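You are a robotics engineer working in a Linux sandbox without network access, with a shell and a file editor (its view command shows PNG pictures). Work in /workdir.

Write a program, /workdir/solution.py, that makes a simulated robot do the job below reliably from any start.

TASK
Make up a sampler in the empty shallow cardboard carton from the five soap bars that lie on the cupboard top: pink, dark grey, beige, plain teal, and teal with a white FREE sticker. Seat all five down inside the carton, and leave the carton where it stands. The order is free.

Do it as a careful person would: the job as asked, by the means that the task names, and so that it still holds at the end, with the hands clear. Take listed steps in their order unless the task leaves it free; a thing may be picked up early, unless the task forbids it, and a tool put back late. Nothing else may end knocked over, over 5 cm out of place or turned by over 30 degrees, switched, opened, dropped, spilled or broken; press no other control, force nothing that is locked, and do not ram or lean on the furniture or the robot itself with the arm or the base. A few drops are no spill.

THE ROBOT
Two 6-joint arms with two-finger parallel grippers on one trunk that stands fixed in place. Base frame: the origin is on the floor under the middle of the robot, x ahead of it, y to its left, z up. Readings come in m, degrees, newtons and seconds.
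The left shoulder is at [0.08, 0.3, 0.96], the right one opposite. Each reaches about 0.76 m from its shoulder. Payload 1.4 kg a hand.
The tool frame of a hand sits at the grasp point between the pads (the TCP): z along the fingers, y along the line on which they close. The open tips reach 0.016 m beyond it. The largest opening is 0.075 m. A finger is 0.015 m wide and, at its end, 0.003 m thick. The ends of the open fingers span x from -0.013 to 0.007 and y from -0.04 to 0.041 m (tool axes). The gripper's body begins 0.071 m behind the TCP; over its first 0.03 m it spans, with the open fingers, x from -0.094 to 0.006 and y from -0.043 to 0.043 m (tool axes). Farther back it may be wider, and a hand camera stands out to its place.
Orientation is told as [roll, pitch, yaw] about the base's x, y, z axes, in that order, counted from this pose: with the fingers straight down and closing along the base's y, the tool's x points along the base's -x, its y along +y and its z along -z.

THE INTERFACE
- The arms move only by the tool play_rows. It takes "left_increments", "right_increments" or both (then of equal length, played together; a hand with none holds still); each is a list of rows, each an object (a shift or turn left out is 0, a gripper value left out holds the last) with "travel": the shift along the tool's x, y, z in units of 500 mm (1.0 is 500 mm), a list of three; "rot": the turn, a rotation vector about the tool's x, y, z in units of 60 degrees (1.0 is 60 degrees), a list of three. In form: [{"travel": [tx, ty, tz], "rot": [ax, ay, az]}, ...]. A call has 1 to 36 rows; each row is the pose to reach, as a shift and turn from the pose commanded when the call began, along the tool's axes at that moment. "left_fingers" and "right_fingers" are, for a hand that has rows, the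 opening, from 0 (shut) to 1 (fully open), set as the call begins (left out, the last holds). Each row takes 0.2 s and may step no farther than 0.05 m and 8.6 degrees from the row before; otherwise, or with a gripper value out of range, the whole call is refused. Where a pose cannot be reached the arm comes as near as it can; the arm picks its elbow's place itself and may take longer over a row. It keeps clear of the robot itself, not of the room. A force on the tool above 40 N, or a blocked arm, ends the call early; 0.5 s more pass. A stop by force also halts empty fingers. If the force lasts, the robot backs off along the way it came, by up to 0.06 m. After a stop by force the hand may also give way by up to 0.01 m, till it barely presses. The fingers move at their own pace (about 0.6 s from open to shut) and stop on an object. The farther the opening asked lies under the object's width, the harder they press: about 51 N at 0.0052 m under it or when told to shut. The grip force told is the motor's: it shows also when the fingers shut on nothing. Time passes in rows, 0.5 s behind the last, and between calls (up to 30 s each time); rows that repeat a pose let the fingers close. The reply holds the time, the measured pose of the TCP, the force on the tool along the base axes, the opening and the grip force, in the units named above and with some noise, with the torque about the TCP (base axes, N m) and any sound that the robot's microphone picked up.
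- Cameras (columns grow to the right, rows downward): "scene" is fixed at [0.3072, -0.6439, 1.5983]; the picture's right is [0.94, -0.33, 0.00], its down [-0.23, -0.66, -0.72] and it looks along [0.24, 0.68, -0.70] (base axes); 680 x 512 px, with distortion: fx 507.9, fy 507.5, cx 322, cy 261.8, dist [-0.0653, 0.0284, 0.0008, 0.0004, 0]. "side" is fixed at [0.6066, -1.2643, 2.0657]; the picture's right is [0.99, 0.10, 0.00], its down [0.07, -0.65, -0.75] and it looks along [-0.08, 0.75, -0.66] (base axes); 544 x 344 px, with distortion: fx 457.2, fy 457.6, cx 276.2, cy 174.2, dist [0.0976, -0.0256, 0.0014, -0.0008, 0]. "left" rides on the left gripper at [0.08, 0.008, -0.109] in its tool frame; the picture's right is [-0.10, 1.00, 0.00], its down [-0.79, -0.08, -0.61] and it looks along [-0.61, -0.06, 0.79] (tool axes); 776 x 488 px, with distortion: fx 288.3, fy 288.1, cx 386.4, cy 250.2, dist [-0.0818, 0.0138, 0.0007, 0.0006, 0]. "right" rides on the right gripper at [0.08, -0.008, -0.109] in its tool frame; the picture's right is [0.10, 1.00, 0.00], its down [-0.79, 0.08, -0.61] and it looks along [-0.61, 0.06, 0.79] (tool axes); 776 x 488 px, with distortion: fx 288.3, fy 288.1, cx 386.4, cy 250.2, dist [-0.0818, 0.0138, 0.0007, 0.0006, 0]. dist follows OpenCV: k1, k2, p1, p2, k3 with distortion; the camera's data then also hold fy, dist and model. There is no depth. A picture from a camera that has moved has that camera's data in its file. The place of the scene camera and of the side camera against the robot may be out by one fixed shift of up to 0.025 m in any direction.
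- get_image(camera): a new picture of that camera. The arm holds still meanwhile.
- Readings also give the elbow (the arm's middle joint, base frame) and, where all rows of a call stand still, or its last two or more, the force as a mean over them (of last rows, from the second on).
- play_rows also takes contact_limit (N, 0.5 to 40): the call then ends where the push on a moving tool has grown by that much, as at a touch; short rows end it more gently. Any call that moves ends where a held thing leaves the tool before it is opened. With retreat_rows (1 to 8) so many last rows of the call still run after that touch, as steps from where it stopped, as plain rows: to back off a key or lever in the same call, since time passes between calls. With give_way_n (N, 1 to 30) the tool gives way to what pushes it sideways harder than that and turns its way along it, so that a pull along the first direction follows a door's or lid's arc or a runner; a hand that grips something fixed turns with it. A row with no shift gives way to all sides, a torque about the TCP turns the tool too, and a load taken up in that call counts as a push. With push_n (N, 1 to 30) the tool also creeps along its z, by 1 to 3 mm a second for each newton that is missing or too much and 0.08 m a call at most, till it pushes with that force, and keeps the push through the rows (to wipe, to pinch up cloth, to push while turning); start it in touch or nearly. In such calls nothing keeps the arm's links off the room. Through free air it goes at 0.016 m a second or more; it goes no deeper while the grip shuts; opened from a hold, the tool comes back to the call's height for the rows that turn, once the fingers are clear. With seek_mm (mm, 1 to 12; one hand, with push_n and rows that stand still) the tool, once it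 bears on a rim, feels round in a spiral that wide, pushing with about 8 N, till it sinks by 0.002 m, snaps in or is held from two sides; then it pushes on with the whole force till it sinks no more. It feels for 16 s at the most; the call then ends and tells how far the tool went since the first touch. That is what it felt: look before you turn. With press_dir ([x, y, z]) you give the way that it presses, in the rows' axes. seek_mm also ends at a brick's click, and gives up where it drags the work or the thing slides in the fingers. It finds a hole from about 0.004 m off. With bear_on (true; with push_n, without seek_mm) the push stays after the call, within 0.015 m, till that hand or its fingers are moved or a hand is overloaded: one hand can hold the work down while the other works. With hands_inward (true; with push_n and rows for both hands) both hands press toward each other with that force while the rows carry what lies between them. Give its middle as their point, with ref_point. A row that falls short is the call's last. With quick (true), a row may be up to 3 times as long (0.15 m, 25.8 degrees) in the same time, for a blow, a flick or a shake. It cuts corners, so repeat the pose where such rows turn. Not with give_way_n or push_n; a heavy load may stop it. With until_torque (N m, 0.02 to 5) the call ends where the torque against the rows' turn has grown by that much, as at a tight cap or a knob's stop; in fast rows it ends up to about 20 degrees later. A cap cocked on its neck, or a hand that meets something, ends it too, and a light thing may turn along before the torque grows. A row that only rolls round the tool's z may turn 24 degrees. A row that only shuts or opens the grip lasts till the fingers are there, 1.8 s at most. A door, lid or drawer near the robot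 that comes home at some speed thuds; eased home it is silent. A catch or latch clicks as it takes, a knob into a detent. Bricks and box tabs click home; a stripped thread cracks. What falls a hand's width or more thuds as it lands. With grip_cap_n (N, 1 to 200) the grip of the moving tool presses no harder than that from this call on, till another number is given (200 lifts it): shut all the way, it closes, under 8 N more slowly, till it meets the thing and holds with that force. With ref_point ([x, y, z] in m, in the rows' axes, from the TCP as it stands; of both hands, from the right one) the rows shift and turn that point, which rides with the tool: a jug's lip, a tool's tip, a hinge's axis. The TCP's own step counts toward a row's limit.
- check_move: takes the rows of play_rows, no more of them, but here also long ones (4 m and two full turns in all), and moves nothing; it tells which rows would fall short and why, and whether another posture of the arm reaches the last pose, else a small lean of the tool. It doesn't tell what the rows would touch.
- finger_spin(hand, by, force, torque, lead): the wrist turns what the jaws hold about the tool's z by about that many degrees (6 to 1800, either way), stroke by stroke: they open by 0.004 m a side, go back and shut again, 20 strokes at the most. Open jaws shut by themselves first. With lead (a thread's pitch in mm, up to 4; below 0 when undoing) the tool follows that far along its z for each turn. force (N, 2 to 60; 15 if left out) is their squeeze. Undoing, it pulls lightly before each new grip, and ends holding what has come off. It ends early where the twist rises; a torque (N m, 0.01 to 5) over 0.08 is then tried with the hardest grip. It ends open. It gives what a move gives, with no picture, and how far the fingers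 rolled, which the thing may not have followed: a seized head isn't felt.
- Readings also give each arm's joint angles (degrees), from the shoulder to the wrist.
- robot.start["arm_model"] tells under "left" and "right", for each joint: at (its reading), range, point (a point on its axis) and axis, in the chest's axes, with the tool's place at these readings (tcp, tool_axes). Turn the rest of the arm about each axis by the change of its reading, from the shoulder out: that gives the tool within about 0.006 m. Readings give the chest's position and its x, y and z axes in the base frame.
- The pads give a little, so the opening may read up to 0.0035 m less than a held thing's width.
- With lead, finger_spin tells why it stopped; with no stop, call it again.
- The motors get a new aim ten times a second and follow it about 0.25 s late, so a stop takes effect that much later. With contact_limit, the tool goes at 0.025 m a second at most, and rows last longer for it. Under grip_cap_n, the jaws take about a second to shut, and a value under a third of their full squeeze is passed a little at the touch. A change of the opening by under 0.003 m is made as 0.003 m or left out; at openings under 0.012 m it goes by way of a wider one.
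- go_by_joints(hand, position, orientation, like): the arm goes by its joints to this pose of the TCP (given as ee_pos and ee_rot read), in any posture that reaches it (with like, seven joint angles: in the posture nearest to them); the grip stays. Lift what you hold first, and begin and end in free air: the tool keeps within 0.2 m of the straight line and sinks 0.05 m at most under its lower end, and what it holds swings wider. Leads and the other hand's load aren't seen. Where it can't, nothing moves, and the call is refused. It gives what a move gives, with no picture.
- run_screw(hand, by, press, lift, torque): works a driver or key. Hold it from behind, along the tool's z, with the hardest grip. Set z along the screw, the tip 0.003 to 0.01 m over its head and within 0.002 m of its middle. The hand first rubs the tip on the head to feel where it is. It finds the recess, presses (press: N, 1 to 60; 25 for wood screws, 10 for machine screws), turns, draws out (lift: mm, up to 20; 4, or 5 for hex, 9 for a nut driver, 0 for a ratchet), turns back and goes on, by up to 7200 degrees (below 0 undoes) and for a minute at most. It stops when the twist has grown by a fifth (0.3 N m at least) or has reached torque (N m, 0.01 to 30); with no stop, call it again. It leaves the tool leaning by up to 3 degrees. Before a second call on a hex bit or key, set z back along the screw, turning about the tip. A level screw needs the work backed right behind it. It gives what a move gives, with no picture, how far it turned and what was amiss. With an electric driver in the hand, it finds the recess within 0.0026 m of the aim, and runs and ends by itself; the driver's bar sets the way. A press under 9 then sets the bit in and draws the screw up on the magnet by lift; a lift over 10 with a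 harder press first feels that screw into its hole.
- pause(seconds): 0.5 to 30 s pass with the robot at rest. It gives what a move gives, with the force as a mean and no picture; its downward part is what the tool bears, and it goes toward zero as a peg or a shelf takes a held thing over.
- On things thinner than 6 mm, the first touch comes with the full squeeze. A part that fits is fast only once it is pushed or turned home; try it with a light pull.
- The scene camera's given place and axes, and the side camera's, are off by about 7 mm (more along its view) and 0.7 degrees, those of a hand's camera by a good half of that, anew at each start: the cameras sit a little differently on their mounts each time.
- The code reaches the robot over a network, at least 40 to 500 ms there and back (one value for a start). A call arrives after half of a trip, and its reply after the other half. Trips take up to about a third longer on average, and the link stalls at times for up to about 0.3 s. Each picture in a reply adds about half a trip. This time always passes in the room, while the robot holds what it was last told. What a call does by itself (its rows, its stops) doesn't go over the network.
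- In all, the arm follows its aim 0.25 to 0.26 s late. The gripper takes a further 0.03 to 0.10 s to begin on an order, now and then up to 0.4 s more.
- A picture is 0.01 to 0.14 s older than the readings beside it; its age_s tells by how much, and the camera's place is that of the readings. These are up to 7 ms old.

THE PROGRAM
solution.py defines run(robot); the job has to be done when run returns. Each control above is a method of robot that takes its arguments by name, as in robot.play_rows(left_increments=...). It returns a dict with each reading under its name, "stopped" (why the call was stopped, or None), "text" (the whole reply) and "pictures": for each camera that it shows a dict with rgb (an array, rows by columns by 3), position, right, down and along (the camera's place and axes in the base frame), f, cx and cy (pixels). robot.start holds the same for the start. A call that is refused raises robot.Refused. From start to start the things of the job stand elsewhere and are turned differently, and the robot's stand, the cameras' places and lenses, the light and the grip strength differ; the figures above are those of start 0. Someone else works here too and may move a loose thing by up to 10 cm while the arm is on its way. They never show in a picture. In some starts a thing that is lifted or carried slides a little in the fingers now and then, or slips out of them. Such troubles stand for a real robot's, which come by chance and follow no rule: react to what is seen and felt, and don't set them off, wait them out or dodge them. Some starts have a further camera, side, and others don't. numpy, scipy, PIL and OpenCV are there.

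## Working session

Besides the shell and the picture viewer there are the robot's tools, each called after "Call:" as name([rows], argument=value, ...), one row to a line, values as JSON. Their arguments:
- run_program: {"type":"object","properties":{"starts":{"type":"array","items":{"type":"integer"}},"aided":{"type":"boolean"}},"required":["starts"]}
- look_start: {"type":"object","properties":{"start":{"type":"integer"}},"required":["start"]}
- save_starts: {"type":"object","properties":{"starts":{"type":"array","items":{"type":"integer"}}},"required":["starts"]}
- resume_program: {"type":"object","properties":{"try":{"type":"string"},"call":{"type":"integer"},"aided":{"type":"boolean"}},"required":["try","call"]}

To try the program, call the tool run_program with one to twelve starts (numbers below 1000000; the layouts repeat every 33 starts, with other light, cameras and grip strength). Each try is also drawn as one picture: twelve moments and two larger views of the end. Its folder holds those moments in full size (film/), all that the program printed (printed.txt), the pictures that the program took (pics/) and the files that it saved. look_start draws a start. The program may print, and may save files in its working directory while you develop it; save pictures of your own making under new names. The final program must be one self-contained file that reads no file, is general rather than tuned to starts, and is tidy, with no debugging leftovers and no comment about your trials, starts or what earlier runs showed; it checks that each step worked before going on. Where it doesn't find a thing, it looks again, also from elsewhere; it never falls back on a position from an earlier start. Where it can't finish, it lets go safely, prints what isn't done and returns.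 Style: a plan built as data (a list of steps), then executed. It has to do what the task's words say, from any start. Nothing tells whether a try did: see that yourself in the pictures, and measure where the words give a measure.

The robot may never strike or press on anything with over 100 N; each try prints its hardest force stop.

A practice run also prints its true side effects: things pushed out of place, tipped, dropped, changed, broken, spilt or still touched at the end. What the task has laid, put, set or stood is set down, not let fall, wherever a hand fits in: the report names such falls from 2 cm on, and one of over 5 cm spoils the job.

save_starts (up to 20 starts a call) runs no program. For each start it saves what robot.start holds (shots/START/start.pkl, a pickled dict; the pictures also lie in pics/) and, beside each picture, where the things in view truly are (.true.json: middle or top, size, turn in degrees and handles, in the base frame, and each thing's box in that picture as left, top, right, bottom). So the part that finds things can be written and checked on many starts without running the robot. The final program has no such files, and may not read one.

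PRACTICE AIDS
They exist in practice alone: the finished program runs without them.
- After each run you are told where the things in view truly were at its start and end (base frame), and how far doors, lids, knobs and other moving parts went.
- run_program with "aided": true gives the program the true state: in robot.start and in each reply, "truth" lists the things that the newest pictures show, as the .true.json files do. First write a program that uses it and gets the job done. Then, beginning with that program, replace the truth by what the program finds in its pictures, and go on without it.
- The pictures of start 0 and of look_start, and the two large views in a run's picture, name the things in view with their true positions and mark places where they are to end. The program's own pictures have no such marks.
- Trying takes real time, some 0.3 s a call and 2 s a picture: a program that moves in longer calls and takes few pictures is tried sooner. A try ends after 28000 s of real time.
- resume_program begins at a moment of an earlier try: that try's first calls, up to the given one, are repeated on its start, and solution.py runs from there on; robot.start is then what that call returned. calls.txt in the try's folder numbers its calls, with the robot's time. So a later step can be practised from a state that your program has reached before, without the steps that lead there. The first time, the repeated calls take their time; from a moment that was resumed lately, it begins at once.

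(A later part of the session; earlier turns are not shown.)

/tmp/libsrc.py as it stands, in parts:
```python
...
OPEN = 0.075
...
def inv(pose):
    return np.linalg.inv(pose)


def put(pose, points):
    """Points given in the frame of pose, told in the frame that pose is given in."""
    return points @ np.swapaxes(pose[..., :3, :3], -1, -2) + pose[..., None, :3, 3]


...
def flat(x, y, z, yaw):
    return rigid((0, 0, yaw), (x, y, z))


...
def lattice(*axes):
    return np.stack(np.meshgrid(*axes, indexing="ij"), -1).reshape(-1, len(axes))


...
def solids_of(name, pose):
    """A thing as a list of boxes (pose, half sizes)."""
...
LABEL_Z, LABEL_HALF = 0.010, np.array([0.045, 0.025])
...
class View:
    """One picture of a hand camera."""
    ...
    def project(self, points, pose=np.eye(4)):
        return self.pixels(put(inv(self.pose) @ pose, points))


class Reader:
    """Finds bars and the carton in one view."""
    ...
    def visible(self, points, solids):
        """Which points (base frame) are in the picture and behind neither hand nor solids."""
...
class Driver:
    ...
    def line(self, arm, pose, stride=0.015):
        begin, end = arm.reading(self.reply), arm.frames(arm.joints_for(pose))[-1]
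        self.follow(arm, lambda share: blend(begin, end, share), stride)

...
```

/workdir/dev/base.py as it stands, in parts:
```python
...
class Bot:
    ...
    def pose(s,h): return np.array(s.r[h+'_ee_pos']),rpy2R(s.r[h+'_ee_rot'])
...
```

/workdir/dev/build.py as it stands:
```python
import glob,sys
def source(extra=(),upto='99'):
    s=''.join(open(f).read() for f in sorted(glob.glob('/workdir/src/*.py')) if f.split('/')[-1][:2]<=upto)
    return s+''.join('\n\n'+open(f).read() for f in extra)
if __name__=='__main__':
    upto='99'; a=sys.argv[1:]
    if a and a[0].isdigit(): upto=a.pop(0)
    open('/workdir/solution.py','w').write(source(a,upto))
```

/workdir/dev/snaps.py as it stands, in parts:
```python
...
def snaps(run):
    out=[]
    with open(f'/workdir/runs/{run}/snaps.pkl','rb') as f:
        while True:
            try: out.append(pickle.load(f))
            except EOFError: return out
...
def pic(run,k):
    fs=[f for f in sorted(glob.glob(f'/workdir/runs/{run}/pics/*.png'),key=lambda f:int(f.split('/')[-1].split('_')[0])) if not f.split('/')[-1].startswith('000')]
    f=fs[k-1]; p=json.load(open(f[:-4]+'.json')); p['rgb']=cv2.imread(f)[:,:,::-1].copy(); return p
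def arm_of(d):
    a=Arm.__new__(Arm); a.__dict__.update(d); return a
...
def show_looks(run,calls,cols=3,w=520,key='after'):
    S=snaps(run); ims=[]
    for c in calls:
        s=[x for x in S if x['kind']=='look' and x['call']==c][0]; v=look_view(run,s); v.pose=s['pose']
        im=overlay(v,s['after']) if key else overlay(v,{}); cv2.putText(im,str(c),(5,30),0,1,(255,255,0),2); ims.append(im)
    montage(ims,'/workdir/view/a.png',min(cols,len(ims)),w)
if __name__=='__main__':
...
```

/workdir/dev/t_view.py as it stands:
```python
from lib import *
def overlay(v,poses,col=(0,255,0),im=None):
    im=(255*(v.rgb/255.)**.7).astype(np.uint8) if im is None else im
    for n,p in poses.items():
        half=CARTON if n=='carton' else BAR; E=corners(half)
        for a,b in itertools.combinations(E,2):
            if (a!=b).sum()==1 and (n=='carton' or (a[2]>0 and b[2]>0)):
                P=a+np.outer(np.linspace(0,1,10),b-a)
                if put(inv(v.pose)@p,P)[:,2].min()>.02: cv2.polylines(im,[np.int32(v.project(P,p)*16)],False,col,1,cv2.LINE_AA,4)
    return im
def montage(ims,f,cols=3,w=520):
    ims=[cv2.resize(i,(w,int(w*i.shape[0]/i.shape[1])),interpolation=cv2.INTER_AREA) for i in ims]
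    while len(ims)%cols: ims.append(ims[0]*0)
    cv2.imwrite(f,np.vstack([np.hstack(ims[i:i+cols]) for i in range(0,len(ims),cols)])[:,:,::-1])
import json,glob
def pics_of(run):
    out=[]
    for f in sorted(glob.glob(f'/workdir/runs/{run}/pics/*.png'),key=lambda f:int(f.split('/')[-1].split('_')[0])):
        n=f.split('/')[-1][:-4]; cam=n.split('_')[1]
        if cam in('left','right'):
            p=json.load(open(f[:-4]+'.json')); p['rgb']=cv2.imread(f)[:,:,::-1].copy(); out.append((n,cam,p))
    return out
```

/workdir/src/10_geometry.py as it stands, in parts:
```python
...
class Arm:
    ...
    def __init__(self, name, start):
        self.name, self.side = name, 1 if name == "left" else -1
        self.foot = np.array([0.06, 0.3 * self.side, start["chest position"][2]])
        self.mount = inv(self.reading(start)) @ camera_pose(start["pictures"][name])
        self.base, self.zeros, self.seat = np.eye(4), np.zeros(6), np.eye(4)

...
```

Call:
run_program(starts=[12,13,14,15,18,19,34,40], aided=true)

```text
start 12: the program ran to its end; ended at 236 s after 122 calls; force stops 0; side effects: stock rose was dropped, not set down; stock charcoal was dropped, not set down; picture: runs/020_start12/film.png
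truly, at the start (base frame, m): soap bar middle [0.439, 0.201, 0.87], turned 162.0 degrees; soap carton middle [0.564, 0.012, 0.891], turned 169.0 degrees; soap bar middle [0.546, -0.308, 0.87], turned 100.0 degrees; soap bar middle [0.456, 0.338, 0.87], turned 56.0 degrees; soap bar middle [0.63, 0.202, 0.87], turned -50.0 degrees; stickered soap bar middle [0.457, -0.184, 0.87], turned -172.0 degrees; right cupboard door middle [0.381, -0.424, 0.67], turned to 0.0 degrees (shut 0.0, open 108.0); kitchen scale middle [0.55, -0.51, 0.869], turned -90.0 degrees; kitchen scale tare button middle [0.464, -0.565, 0.879], slid to -0.0 (shut 0.0, open 0.002); left cupboard door middle [0.381, 0.124, 0.67], turned to 0.0 degrees (shut 0.0, open 108.0); rubber stamp middle [0.752, -0.35, 0.899], turned -90.0 degrees
truly, at the end (base frame, m): soap bar middle [0.535, 0.157, 0.87], turned 135.0 degrees; soap carton middle [0.564, 0.012, 0.891], turned 169.0 degrees; soap bar middle [0.505, 0.016, 0.874], turned -107.0 degrees; soap bar middle [0.456, 0.338, 0.87], turned 56.0 degrees; soap bar middle [0.63, 0.202, 0.87], turned -50.0 degrees; stickered soap bar middle [0.647, 0.005, 0.874], turned -101.0 degrees; rubber stamp middle [0.752, -0.35, 0.899], turned -90.0 degrees; kitchen scale middle [0.55, -0.51, 0.869], turned -90.0 degrees
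truly, parts that move: right cupboard door turns from 0 (shut) to 108 (open) degrees: 0 at the start, 0 to 0 on the way, 0 at the end; kitchen scale tare button slides from 0 (shut) to 2 (open) mm: -0 at the start, -0 to -0 on the way, -0 at the end; left cupboard door turns from 0 (shut) to 108 (open) degrees: 0 at the start, 0 to 0 on the way, 0 at the end

start 13: the program ran to its end; ended at 433 s after 219 calls; force stops 0; side effects: stock charcoal was dropped, not set down; stock oat was dropped, not set down; picture: runs/020_start13/film.png
truly, at the start (base frame, m): soap bar middle [0.479, 0.225, 0.87], turned 41.0 degrees; soap carton middle [0.577, 0.005, 0.891], turned -20.0 degrees; soap bar middle [0.612, -0.348, 0.87], turned 30.0 degrees; soap bar middle [0.451, 0.346, 0.87], turned 15.0 degrees; soap bar middle [0.724, 0.204, 0.87], turned -81.0 degrees; stickered soap bar middle [0.451, -0.2, 0.87], turned 115.0 degrees; right cupboard door middle [0.381, -0.424, 0.67], turned to 0.0 degrees (shut 0.0, open 108.0); kitchen scale middle [0.55, -0.51, 0.869], turned -90.0 degrees; kitchen scale tare button middle [0.464, -0.565, 0.879], slid to -0.0 (shut 0.0, open 0.002); left cupboard door middle [0.381, 0.124, 0.67], turned to 0.0 degrees (shut 0.0, open 108.0); rubber stamp middle [0.752, -0.35, 0.899], turned -90.0 degrees
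truly, at the end (base frame, m): soap bar middle [0.585, 0.012, 0.874], turned 69.0 degrees; soap carton middle [0.577, 0.005, 0.891], turned -20.0 degrees; soap bar middle [0.544, -0.014, 0.913], turned 68.0 degrees; soap bar middle [0.638, 0.138, 0.87], turned -21.0 degrees; soap bar middle [0.727, 0.207, 0.87], turned -78.0 degrees; stickered soap bar middle [0.666, -0.014, 0.874], turned -109.0 degrees; left cupboard door middle [0.381, 0.124, 0.67], turned to 0.0 degrees (shut 0.0, open 108.0)
truly, parts that move: right cupboard door turns from 0 (shut) to 108 (open) degrees: 0 at the start, 0 to 0 on the way, 0 at the end; kitchen scale tare button slides from 0 (shut) to 2 (open) mm: -0 at the start, -0 to -0 on the way, -0 at the end; left cupboard door turns from 0 (shut) to 108 (open) degrees: 0 at the start, 0 to 0 on the way, 0 at the end

start 14: the program ran to its end; ended at 469 s after 188 calls; force stops 0; side effects: stock charcoal was dropped, not set down; stock oat was dropped, not set down; picture: runs/020_start14/film.png
truly, at the start (base frame, m): soap bar middle [0.536, 0.222, 0.87], turned 71.0 degrees; soap carton middle [0.5, 0.01, 0.891], turned -90.0 degrees; soap bar middle [0.521, -0.318, 0.87], turned 4.0 degrees; soap bar middle [0.557, 0.343, 0.87], turned 179.0 degrees; soap bar middle [0.665, 0.165, 0.87], turned 84.0 degrees; stickered soap bar middle [0.468, -0.211, 0.87], turned -154.0 degrees; right cupboard door middle [0.381, -0.424, 0.67], turned to 0.0 degrees (shut 0.0, open 108.0); kitchen scale middle [0.55, -0.51, 0.869], turned -90.0 degrees; left cupboard door middle [0.381, 0.124, 0.67], turned to 0.0 degrees (shut 0.0, open 108.0); rubber stamp middle [0.752, -0.35, 0.899], turned -90.0 degrees
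truly, at the end (base frame, m): soap bar middle [0.508, -0.071, 0.874], turned -1.0 degrees; soap carton middle [0.5, 0.011, 0.891], turned -90.0 degrees; soap bar middle [0.538, -0.144, 0.89], turned -15.0 degrees; soap bar middle [0.517, 0.103, 0.874], turned 178.0 degrees; soap bar middle [0.665, 0.165, 0.87], turned 84.0 degrees; stickered soap bar middle [0.468, -0.212, 0.87], turned -155.0 degrees; left cupboard door middle [0.381, 0.124, 0.67], turned to 0.0 degrees (shut 0.0, open 108.0); rubber stamp middle [0.752, -0.35, 0.899], turned -90.0 degrees
truly, parts that move: right cupboard door turns from 0 (shut) to 108 (open) degrees: 0 at the start, 0 to 0 on the way, 0 at the end; left cupboard door turns from 0 (shut) to 108 (open) degrees: 0 at the start, 0 to 0 on the way, 0 at the end; kitchen scale tare button slides from 0 (shut) to 2 (open) mm: -0 at the start, -0 to -0 on the way, -0 at the end

start 15: the program ran to its end; ended at 233 s after 113 calls; force stops 0; side effects: stock charcoal was dropped, not set down; stock rose was dropped, not set down; picture: runs/020_start15/film.png
truly, at the start (base frame, m): soap bar middle [0.527, 0.211, 0.87], turned -170.0 degrees; soap carton middle [0.563, 0.051, 0.891], turned -3.0 degrees; soap bar middle [0.464, -0.358, 0.87], turned -19.0 degrees; soap bar middle [0.49, 0.311, 0.87], turned 173.0 degrees; soap bar middle [0.671, 0.22, 0.87], turned -139.0 degrees; stickered soap bar middle [0.455, -0.181, 0.87], turned -171.0 degrees; right cupboard door middle [0.381, -0.424, 0.67], turned to 0.0 degrees (shut 0.0, open 108.0); left cupboard door middle [0.381, 0.124, 0.67], turned to 0.0 degrees (shut 0.0, open 108.0); kitchen scale tare button middle [0.464, -0.565, 0.879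], slid to -0.0 (shut 0.0, open 0.002); kitchen scale middle [0.55, -0.51, 0.869], turned -90.0 degrees; rubber stamp middle [0.752, -0.35, 0.899], turned -90.0 degrees
truly, at the end (base frame, m): soap bar middle [0.517, 0.061, 0.874], turned 91.0 degrees; soap carton middle [0.563, 0.051, 0.891], turned -3.0 degrees; soap bar middle [0.599, 0.058, 0.874], turned 87.0 degrees; soap bar middle [0.49, 0.311, 0.87], turned 173.0 degrees; soap bar middle [0.671, 0.22, 0.87], turned -139.0 degrees; stickered soap bar middle [0.455, -0.181, 0.87], turned -171.0 degrees; rubber stamp middle [0.752, -0.35, 0.899], turned -90.0 degrees; kitchen scale middle [0.55, -0.51, 0.869], turned -90.0 degrees
truly, parts that move: right cupboard door turns from 0 (shut) to 108 (open) degrees: 0 at the start, 0 to 0 on the way, 0 at the end; left cupboard door turns from 0 (shut) to 108 (open) degrees: 0 at the start, 0 to 0 on the way, 0 at the end; kitchen scale tare button slides from 0 (shut) to 2 (open) mm: -0 at the start, -0 to -0 on the way, -0 at the end

start 18: the program ran to its end; ended at 342 s after 133 calls; force stops 0; side effects: stock oat was dropped, not set down; packed mint top was dropped, not set down; picture: runs/020_start18/film.png
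truly, at the start (base frame, m): soap bar middle [0.47, 0.17, 0.87], turned 0.0 degrees; soap carton middle [0.514, -0.018, 0.891], turned -93.0 degrees; soap bar middle [0.516, -0.392, 0.87], turned 140.0 degrees; soap bar middle [0.447, 0.263, 0.87], turned 171.0 degrees; soap bar middle [0.673, 0.111, 0.87], turned -48.0 degrees; stickered soap bar middle [0.463, -0.242, 0.87], turned -115.0 degrees; right cupboard door middle [0.381, -0.474, 0.67], turned to 0.0 degrees (shut 0.0, open 108.0); kitchen scale middle [0.55, -0.56, 0.869], turned -90.0 degrees; left cupboard door middle [0.381, 0.074, 0.67], turned to 0.0 degrees (shut 0.0, open 108.0); kitchen scale tare button middle [0.464, -0.615, 0.879], slid to -0.0 (shut 0.0, open 0.002); rubber stamp middle [0.752, -0.4, 0.899], turned -90.0 degrees
truly, at the end (base frame, m): soap bar middle [0.47, 0.17, 0.87], turned 0.0 degrees; soap carton middle [0.515, -0.015, 0.891], turned -93.0 degrees; soap bar middle [0.516, -0.392, 0.87], turned 140.0 degrees; soap bar middle [0.523, 0.049, 0.874], turned 175.0 degrees; soap bar middle [0.673, 0.111, 0.87], turned -48.0 degrees; stickered soap bar middle [0.504, -0.188, 0.87], turned -177.0 degrees; left cupboard door middle [0.381, 0.074, 0.67], turned to 0.0 degrees (shut 0.0, open 108.0)
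truly, parts that move: right cupboard door turns from 0 (shut) to 108 (open) degrees: 0 at the start, 0 to 0 on the way, 0 at the end; left cupboard door turns from 0 (shut) to 108 (open) degrees: 0 at the start, 0 to 0 on the way, 0 at the end; kitchen scale tare button slides from 0 (shut) to 2 (open) mm: -0 at the start, -0 to -0 on the way, -0 at the end

start 19: the program ran to its end; ended at 194 s after 87 calls; force stops 0; side effects: stock oat was dropped, not set down; picture: runs/020_start19/film.png
truly, at the start (base frame, m): soap bar middle [0.535, 0.181, 0.87], turned -174.0 degrees; soap carton middle [0.418, -0.098, 0.891], turned -91.0 degrees; soap bar middle [0.562, -0.381, 0.87], turned -100.0 degrees; soap bar middle [0.404, 0.203, 0.87], turned 104.0 degrees; soap bar middle [0.683, 0.185, 0.87], turned -129.0 degrees; stickered soap bar middle [0.399, -0.286, 0.87], turned -4.0 degrees; right cupboard door middle [0.331, -0.474, 0.67], turned to 0.0 degrees (shut 0.0, open 108.0); left cupboard door middle [0.331, 0.074, 0.67], turned to 0.0 degrees (shut 0.0, open 108.0); kitchen scale middle [0.5, -0.56, 0.869], turned -90.0 degrees; kitchen scale tare button middle [0.414, -0.615, 0.879], slid to -0.0 (shut 0.0, open 0.002); rubber stamp middle [0.702, -0.4, 0.899], turned -90.0 degrees
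truly, at the end (base frame, m): soap bar middle [0.533, 0.183, 0.87], turned -172.0 degrees; soap carton middle [0.417, -0.098, 0.891], turned -91.0 degrees; soap bar middle [0.562, -0.381, 0.87], turned -100.0 degrees; soap bar middle [0.401, -0.005, 0.874], turned -179.0 degrees; soap bar middle [0.683, 0.185, 0.87], turned -129.0 degrees; stickered soap bar middle [0.399, -0.286, 0.87], turned -4.0 degrees; kitchen scale tare button middle [0.414, -0.615, 0.879], slid to -0.0 (shut 0.0, open 0.002); kitchen scale middle [0.5, -0.56, 0.869], turned -90.0 degrees; right cupboard door middle [0.331, -0.474, 0.67], turned to 0.0 degrees (shut 0.0, open 108.0)
truly, parts that move: right cupboard door turns from 0 (shut) to 108 (open) degrees: 0 at the start, 0 to 0 on the way, 0 at the end; left cupboard door turns from 0 (shut) to 108 (open) degrees: 0 at the start, 0 to 0 on the way, 0 at the end; kitchen scale tare button slides from 0 (shut) to 2 (open) mm: -0 at the start, -0 to -0 on the way, -0 at the end

start 34: the program ran to its end; ended at 341 s after 162 calls; force stops 0; side effects: stock mint was dropped, not set down; stock rose was dropped, not set down; picture: runs/020_start34/film.png
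truly, at the start (base frame, m): soap bar middle [0.512, 0.26, 0.87], turned -177.0 degrees; soap carton middle [0.556, 0.073, 0.891], turned 22.0 degrees; soap bar middle [0.549, -0.297, 0.87], turned 13.0 degrees; soap bar middle [0.518, 0.374, 0.87], turned -15.0 degrees; soap bar middle [0.681, 0.368, 0.87], turned -26.0 degrees; stickered soap bar middle [0.527, -0.132, 0.87], turned 12.0 degrees; right cupboard door middle [0.431, -0.374, 0.67], turned to 0.0 degrees (shut 0.0, open 108.0); kitchen scale tare button middle [0.514, -0.515, 0.879], slid to -0.0 (shut 0.0, open 0.002); kitchen scale middle [0.6, -0.46, 0.869], turned -90.0 degrees; rubber stamp middle [0.802, -0.3, 0.899], turned -90.0 degrees
truly, at the end (base frame, m): soap bar middle [0.534, 0.075, 0.874], turned 123.0 degrees; soap carton middle [0.556, 0.073, 0.891], turned 22.0 degrees; soap bar middle [0.549, -0.297, 0.87], turned 13.0 degrees; soap bar middle [0.637, 0.095, 0.874], turned -68.0 degrees; soap bar middle [0.603, 0.222, 0.899], turned -68.0 degrees; stickered soap bar middle [0.527, -0.132, 0.87], turned 12.0 degrees; kitchen scale middle [0.6, -0.46, 0.869], turned -90.0 degrees; kitchen scale tare button middle [0.514, -0.515, 0.879], slid to -0.0 (shut 0.0, open 0.002); rubber stamp middle [0.802, -0.3, 0.899], turned -90.0 degrees
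truly, parts that move: right cupboard door turns from 0 (shut) to 108 (open) degrees: 0 at the start, 0 to 0 on the way, 0 at the end; kitchen scale tare button slides from 0 (shut) to 2 (open) mm: -0 at the start, -0 to -0 on the way, -0 at the end; left cupboard door turns from 0 (shut) to 108 (open) degrees: 0 at the start, 0 to 0 on the way, 0 at the end

start 40: the program ran to its end; ended at 248 s after 112 calls; force stops 0; side effects: stock oat was dropped, not set down; stock rose was dropped, not set down; picture: runs/020_start40/film.png
truly, at the start (base frame, m): soap bar middle [0.441, 0.267, 0.87], turned -129.0 degrees; soap carton middle [0.507, 0.04, 0.891], turned 169.0 degrees; soap bar middle [0.453, -0.273, 0.87], turned -23.0 degrees; soap bar middle [0.419, 0.411, 0.87], turned -30.0 degrees; soap bar middle [0.623, 0.347, 0.87], turned 159.0 degrees; stickered soap bar middle [0.403, -0.134, 0.87], turned -165.0 degrees; right cupboard door middle [0.331, -0.374, 0.67], turned to 0.0 degrees (shut 0.0, open 108.0); kitchen scale tare button middle [0.414, -0.515, 0.879], slid to -0.0 (shut 0.0, open 0.002); left cupboard door middle [0.331, 0.174, 0.67], turned to 0.0 degrees (shut 0.0, open 108.0); kitchen scale middle [0.5, -0.46, 0.869], turned -90.0 degrees; rubber stamp middle [0.702, -0.3, 0.899], turned -90.0 degrees
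truly, at the end (base frame, m): soap bar middle [0.553, 0.174, 0.87], turned 132.0 degrees; soap carton middle [0.507, 0.039, 0.891], turned 169.0 degrees; soap bar middle [0.453, -0.273, 0.87], turned -23.0 degrees; soap bar middle [0.507, 0.053, 0.874], turned -96.0 degrees; soap bar middle [0.623, 0.347, 0.87], turned 159.0 degrees; stickered soap bar middle [0.403, -0.134, 0.87], turned -165.0 degrees; rubber stamp middle [0.702, -0.3, 0.899], turned -90.0 degrees; kitchen scale middle [0.5, -0.46, 0.869], turned -90.0 degrees; kitchen scale tare button middle [0.414, -0.515, 0.879], slid to -0.0 (shut 0.0, open 0.002)
truly, parts that move: right cupboard door turns from 0 (shut) to 108 (open) degrees: 0 at the start, 0 to 0 on the way, 0 at the end; kitchen scale tare button slides from 0 (shut) to 2 (open) mm: -0 at the start, -0 to -0 on the way, -0 at the end; left cupboard door turns from 0 (shut) to 108 (open) degrees: 0 at the start, 0 to 0 on the way, 0 at the end
```

```bash
cd /workdir/dev; python3 build.py logx.py; cat > t16.py <<'E'
from snaps import *
ims=[]
for s0 in (12,13,14,15,18,19,34,40):
    run=f'020_start{s0}'; S=snaps(run)
    for d in S:
        if d['kind']!='drop': continue
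        p=pic(run,d['first']); sv=[x for x in S if x['kind']=='survey' and x['pic']==d['last']][0]
        c=sv['after']['carton'][:3,3]; loc=(c-p['position'])@np.array([p['right'],p['down'],p['along']]).T; u,v=(loc[:2]/loc[2]*p['f']+(p['cx'],p['cy'])).astype(int)
        im=cv2.resize(p['rgb'][max(v-95,0):v+95,max(u-130,0):u+130],(390,285),interpolation=cv2.INTER_CUBIC)
        q=sv['after'].get(d['name']); t='%d %s '%(s0,d['name'][:5])+('MISSING' if q is None else 'z%.0f t%.0f'%(q[2,3]*1000-860,np.degrees(np.arccos(q[2,2]))))
        cv2.putText(im,t,(3,20),0,.6,(255,255,0),2); ims.append(im); print(run,d['name'],d['first'],d['last'],t)
montage(ims,'/workdir/view/a.png',4,390)
E
python3 t16.py; grep -hE "DROP|trouble" ../runs/020*/log.txt
```

```text
020_start12 dark grey 22 34 12 dark  z14 t1
020_start13 dark grey 25 47 13 dark  MISSING
020_start13 beige 50 72 13 beige MISSING
020_start14 dark grey 20 42 14 dark  MISSING
020_start14 beige 45 67 14 beige z15 t0
020_start15 pink 15 27 15 pink z14 t1
020_start15 dark grey 30 42 15 dark  z14 t0
020_start18 stickered teal 15 27 18 stick z11 t1
020_start18 beige 30 52 18 beige MISSING
020_start19 beige 17 29 19 beige z14 t1
020_start34 plain teal 20 42 34 plain MISSING
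020_start34 pink 45 57 34 pink z14 t1
020_start40 pink 15 27 40 pink z10 t1
020_start40 beige 30 42 40 beige z14 t0
trouble the left arm was stopped: stopped in row 8 (left hand): the held thing left the tool; the commanded pose is now the measured one
DROP dark grey inside by 39
DROP dark grey inside by 21
DROP beige inside by -11
DROP dark grey inside by -22
DROP beige inside by 29
DROP pink inside by 23
DROP dark grey inside by 29
DROP stickered teal inside by -6
DROP beige inside by 3
trouble the left arm was stopped: stopped in row 5 (left hand): the held thing left the tool; the commanded pose is now the measured one
DROP beige inside by -0
trouble there is no way to take the dark grey bar
DROP plain teal inside by -0
DROP pink inside by 10
DROP pink inside by 5
DROP beige inside by 37
```

View /workdir/view/a.png

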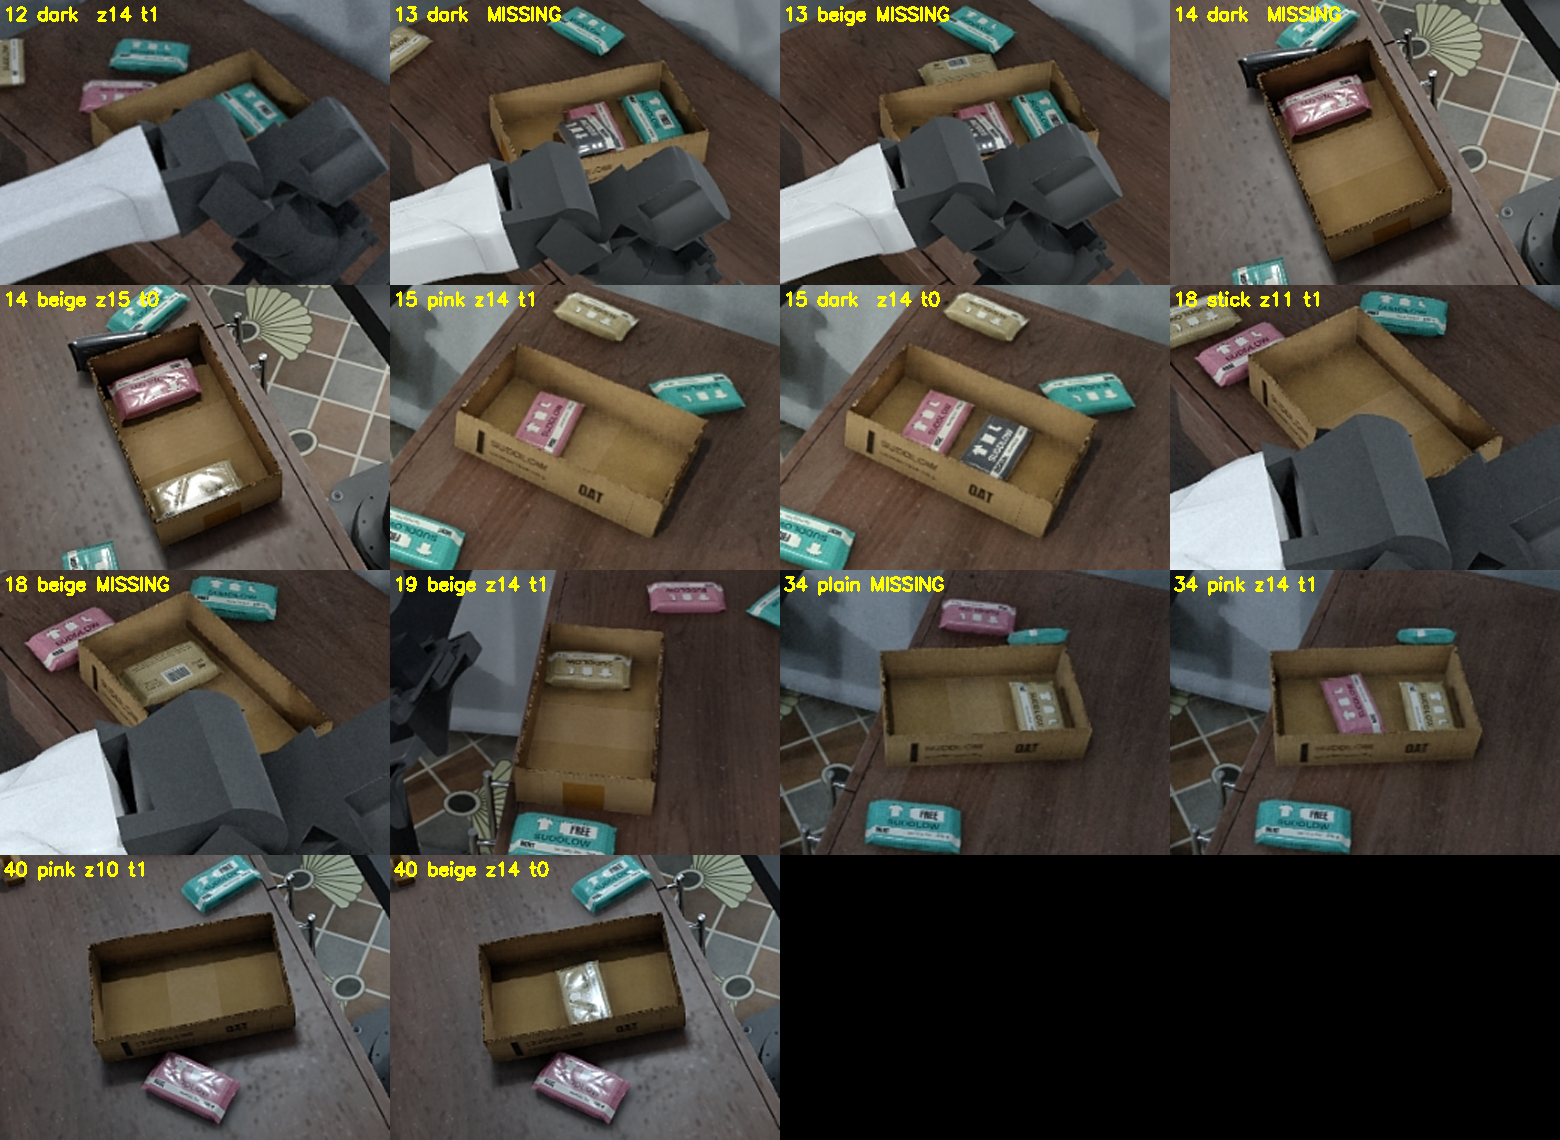

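```bash
cd /workdir/dev; cat > t17.py <<'E'
from snaps import *
def drop_views(run,k=0):
    S=snaps(run); d=[x for x in S if x['kind']=='drop'][k]; sv=[x for x in S if x['kind']=='survey' and x['pic']==d['last']][0]
    arms=[arm_of(a) for a in sv['arms']]; n=d['last']-d['first']; out=[]
    for i in range(n):
        p=pic(run,d['first']+1+i); arm=arms[int(i>=6) if i<12 else int(i>=17)]; v=View(arm,p,OPEN); v.pose=sv['poses'][i]; out.append(v)
    tr=[t for x in S if x['kind']=='truth' and d['first']<=x['pic']<=d['last'] for t in x['truth'] if 'bar' in t['name']]
    T={tuple(t['centre']):t for t in tr}
    miss=[t for t in T.values() if min(np.linalg.norm(p[:3,3]-t['centre']) for n,p in sv['after'].items() if n!='carton')>.02]
    return d['name'],out,sv,miss
CASES=[('020_start13',0),('020_start13',1),('020_start14',0),('020_start18',1),('020_start34',0)]
if __name__=='__main__':
  ims=[]
  for run,k in CASES:
    name,V_,sv,miss=drop_views(run,k); t=miss[-1] if len(miss)==1 else [m for m in miss if m['centre'][2]<.88][0]; print(run,name,t)
    c=np.array(t['centre'])+(sv['after']['carton'][:3,3]-[x for y in snaps(run) if y['kind']=='truth' for x in y['truth'] if x['name']=='soap carton'][-1]['centre'])
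    cr=[]
    for v in V_:
        u=v.project(c[None])[0]; dist=np.linalg.norm(v.pose[:3,3]-c); r=int(288*.08/dist*1.1)
        if 40<u[0]<736 and 20<u[1]<300 and (inv(v.pose)@np.r_[c,1])[2]>.1:
            cr.append((dist,cv2.resize(cv2.getRectSubPix(v.rgb,(2*r,2*r),tuple(map(float,u))),(220,220),interpolation=cv2.INTER_CUBIC)))
    cr=[c for _,c in sorted(cr,key=lambda x:x[0])][:7]; ims+=cr+[np.zeros((220,220,3),np.uint8)]*(7-len(cr))
  montage(ims,'/workdir/view/a.png',7,220)
E
python3 t17.py
```

```text
020_start13 dark grey {'name': 'soap bar', 'centre': [0.544, -0.015, 0.913], 'size': [0.115, 0.061, 0.021], 'yaw': 68.0, 'tilt': 23, 'foot_top_z': [0.88, 0.946]}
020_start13 beige {'name': 'soap bar', 'centre': [0.638, 0.138, 0.87], 'size': [0.115, 0.061, 0.021], 'yaw': -21.0, 'tilt': 180, 'foot_top_z': [0.86, 0.881]}
020_start14 dark grey {'name': 'soap bar', 'centre': [0.538, -0.144, 0.89], 'size': [0.115, 0.061, 0.021], 'yaw': -15.0, 'tilt': 90, 'foot_top_z': [0.86, 0.921]}
020_start18 beige {'name': 'soap bar', 'centre': [0.523, 0.049, 0.874], 'size': [0.115, 0.061, 0.021], 'yaw': 175.0, 'tilt': 180, 'foot_top_z': [0.864, 0.885]}
020_start34 plain teal {'name': 'soap bar', 'centre': [0.605, 0.217, 0.902], 'size': [0.115, 0.061, 0.021], 'yaw': -66.0, 'tilt': 45, 'foot_top_z': [0.853, 0.95]}
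```

View /workdir/view/a.png

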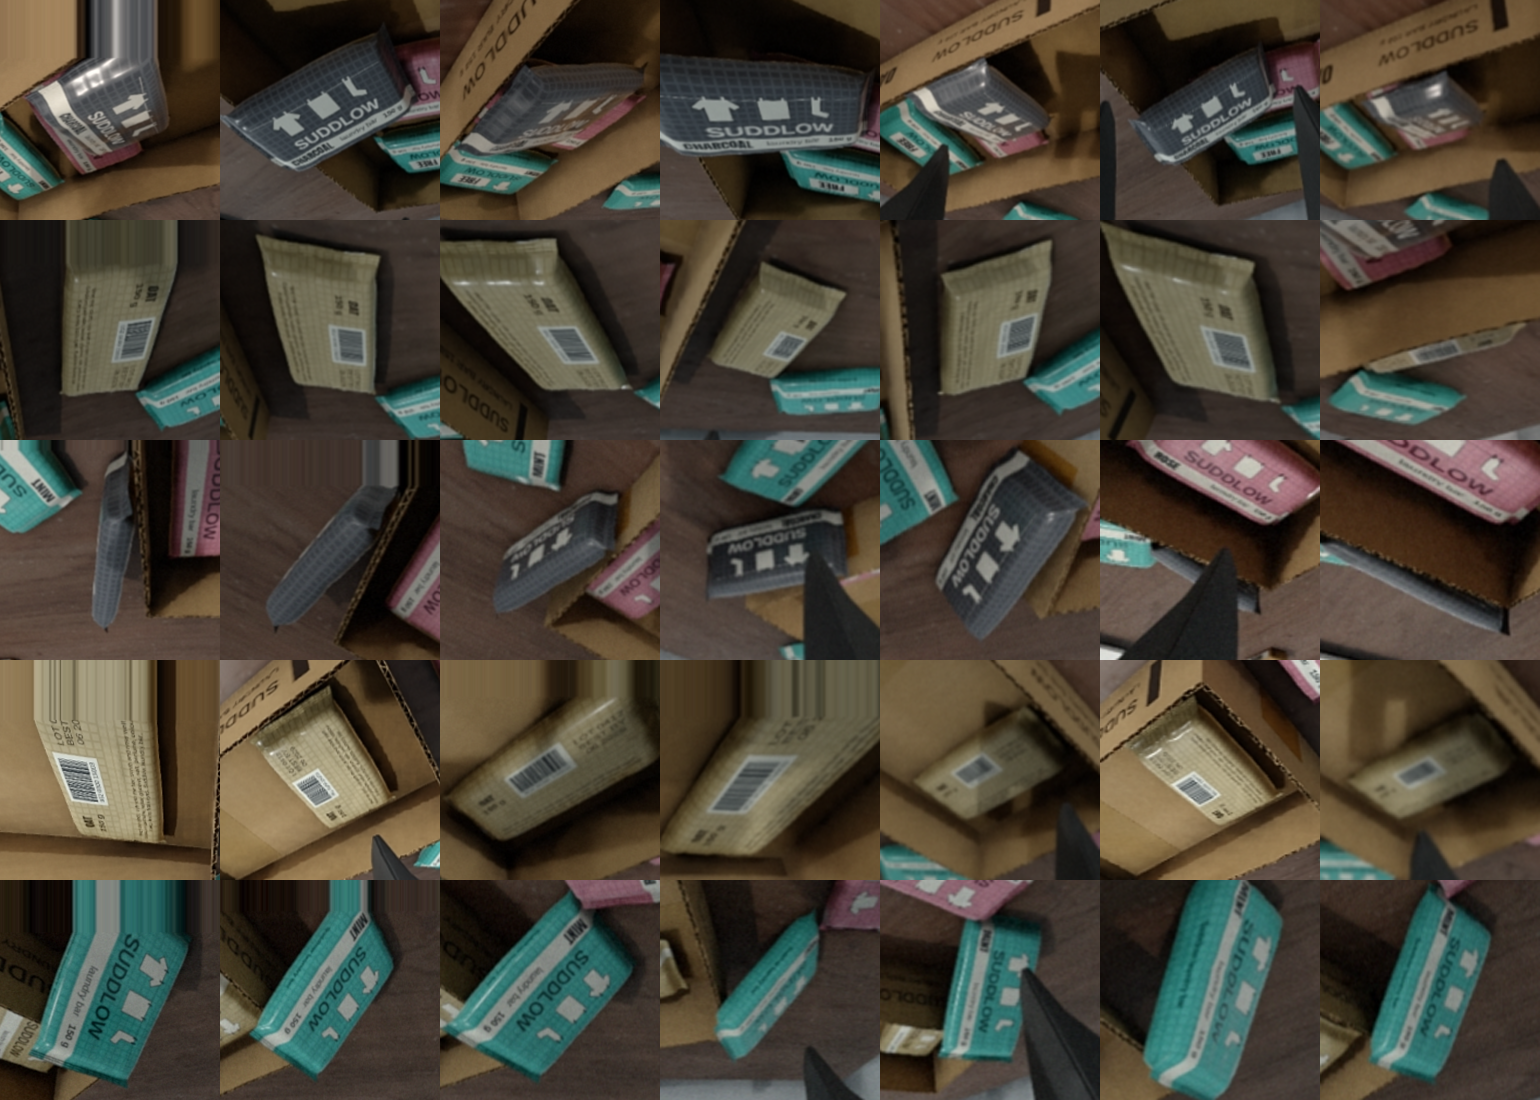

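```bash
cd /workdir/dev; cat > t18.py <<'E'
from t17 import *
ims=[]
for run,k in (CASES[1],CASES[3]):
    name,V_,sv,miss=drop_views(run,k); t=[m for m in miss if m['centre'][2]<.88][0]
    ct=[x for y in snaps(run) if y['kind']=='truth' for x in y['truth'] if x['name']=='soap carton'][-1]
    c=np.array(t['centre'])+(sv['after']['carton'][:3,3]-ct['centre'])*(1,1,0); pose=flat(*c,np.radians(t['yaw']))
    pts=lattice(np.arange(-65,65,.25)/1000,np.arange(-38,38,.25)/1000,[LABEL_Z]).reshape(520,304,3); cr=[]
    for v in V_:
        r=Reader(v); vis=r.visible(put(pose,pts[20:-20:8,30:-30:8]),solids_of('carton',sv['after']['carton'])).mean()
        eye=(inv(pose)@v.pose)[:3,3]
        if vis>.6: cr.append((np.linalg.norm(eye)**2/eye[2]/vis,np.ascontiguousarray(cv2.remap(v.rgb,*np.moveaxis(np.float32(v.project(pts,pose)),2,0),cv2.INTER_CUBIC).transpose(1,0,2)[::-1])))
    cr=[c for _,c in sorted(cr,key=lambda x:x[0])][:3]
    for im in cr:
        im=np.uint8(np.clip(im*1.5,0,255))
        for x in range(-60,61,10): cv2.line(im,(260+4*x,0),(260+4*x,8 if x else 20),(255,255,0))
        for y in range(-30,31,10): cv2.line(im,(0,152+4*y),(8 if y else 20,152+4*y),(255,255,0))
        cv2.rectangle(im,(30,30),(490,274),(0,255,0)); ims.append(im)
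montage(ims,'/workdir/view/a.png',3,520)
E
python3 t18.py
```

```text
(no output)
```

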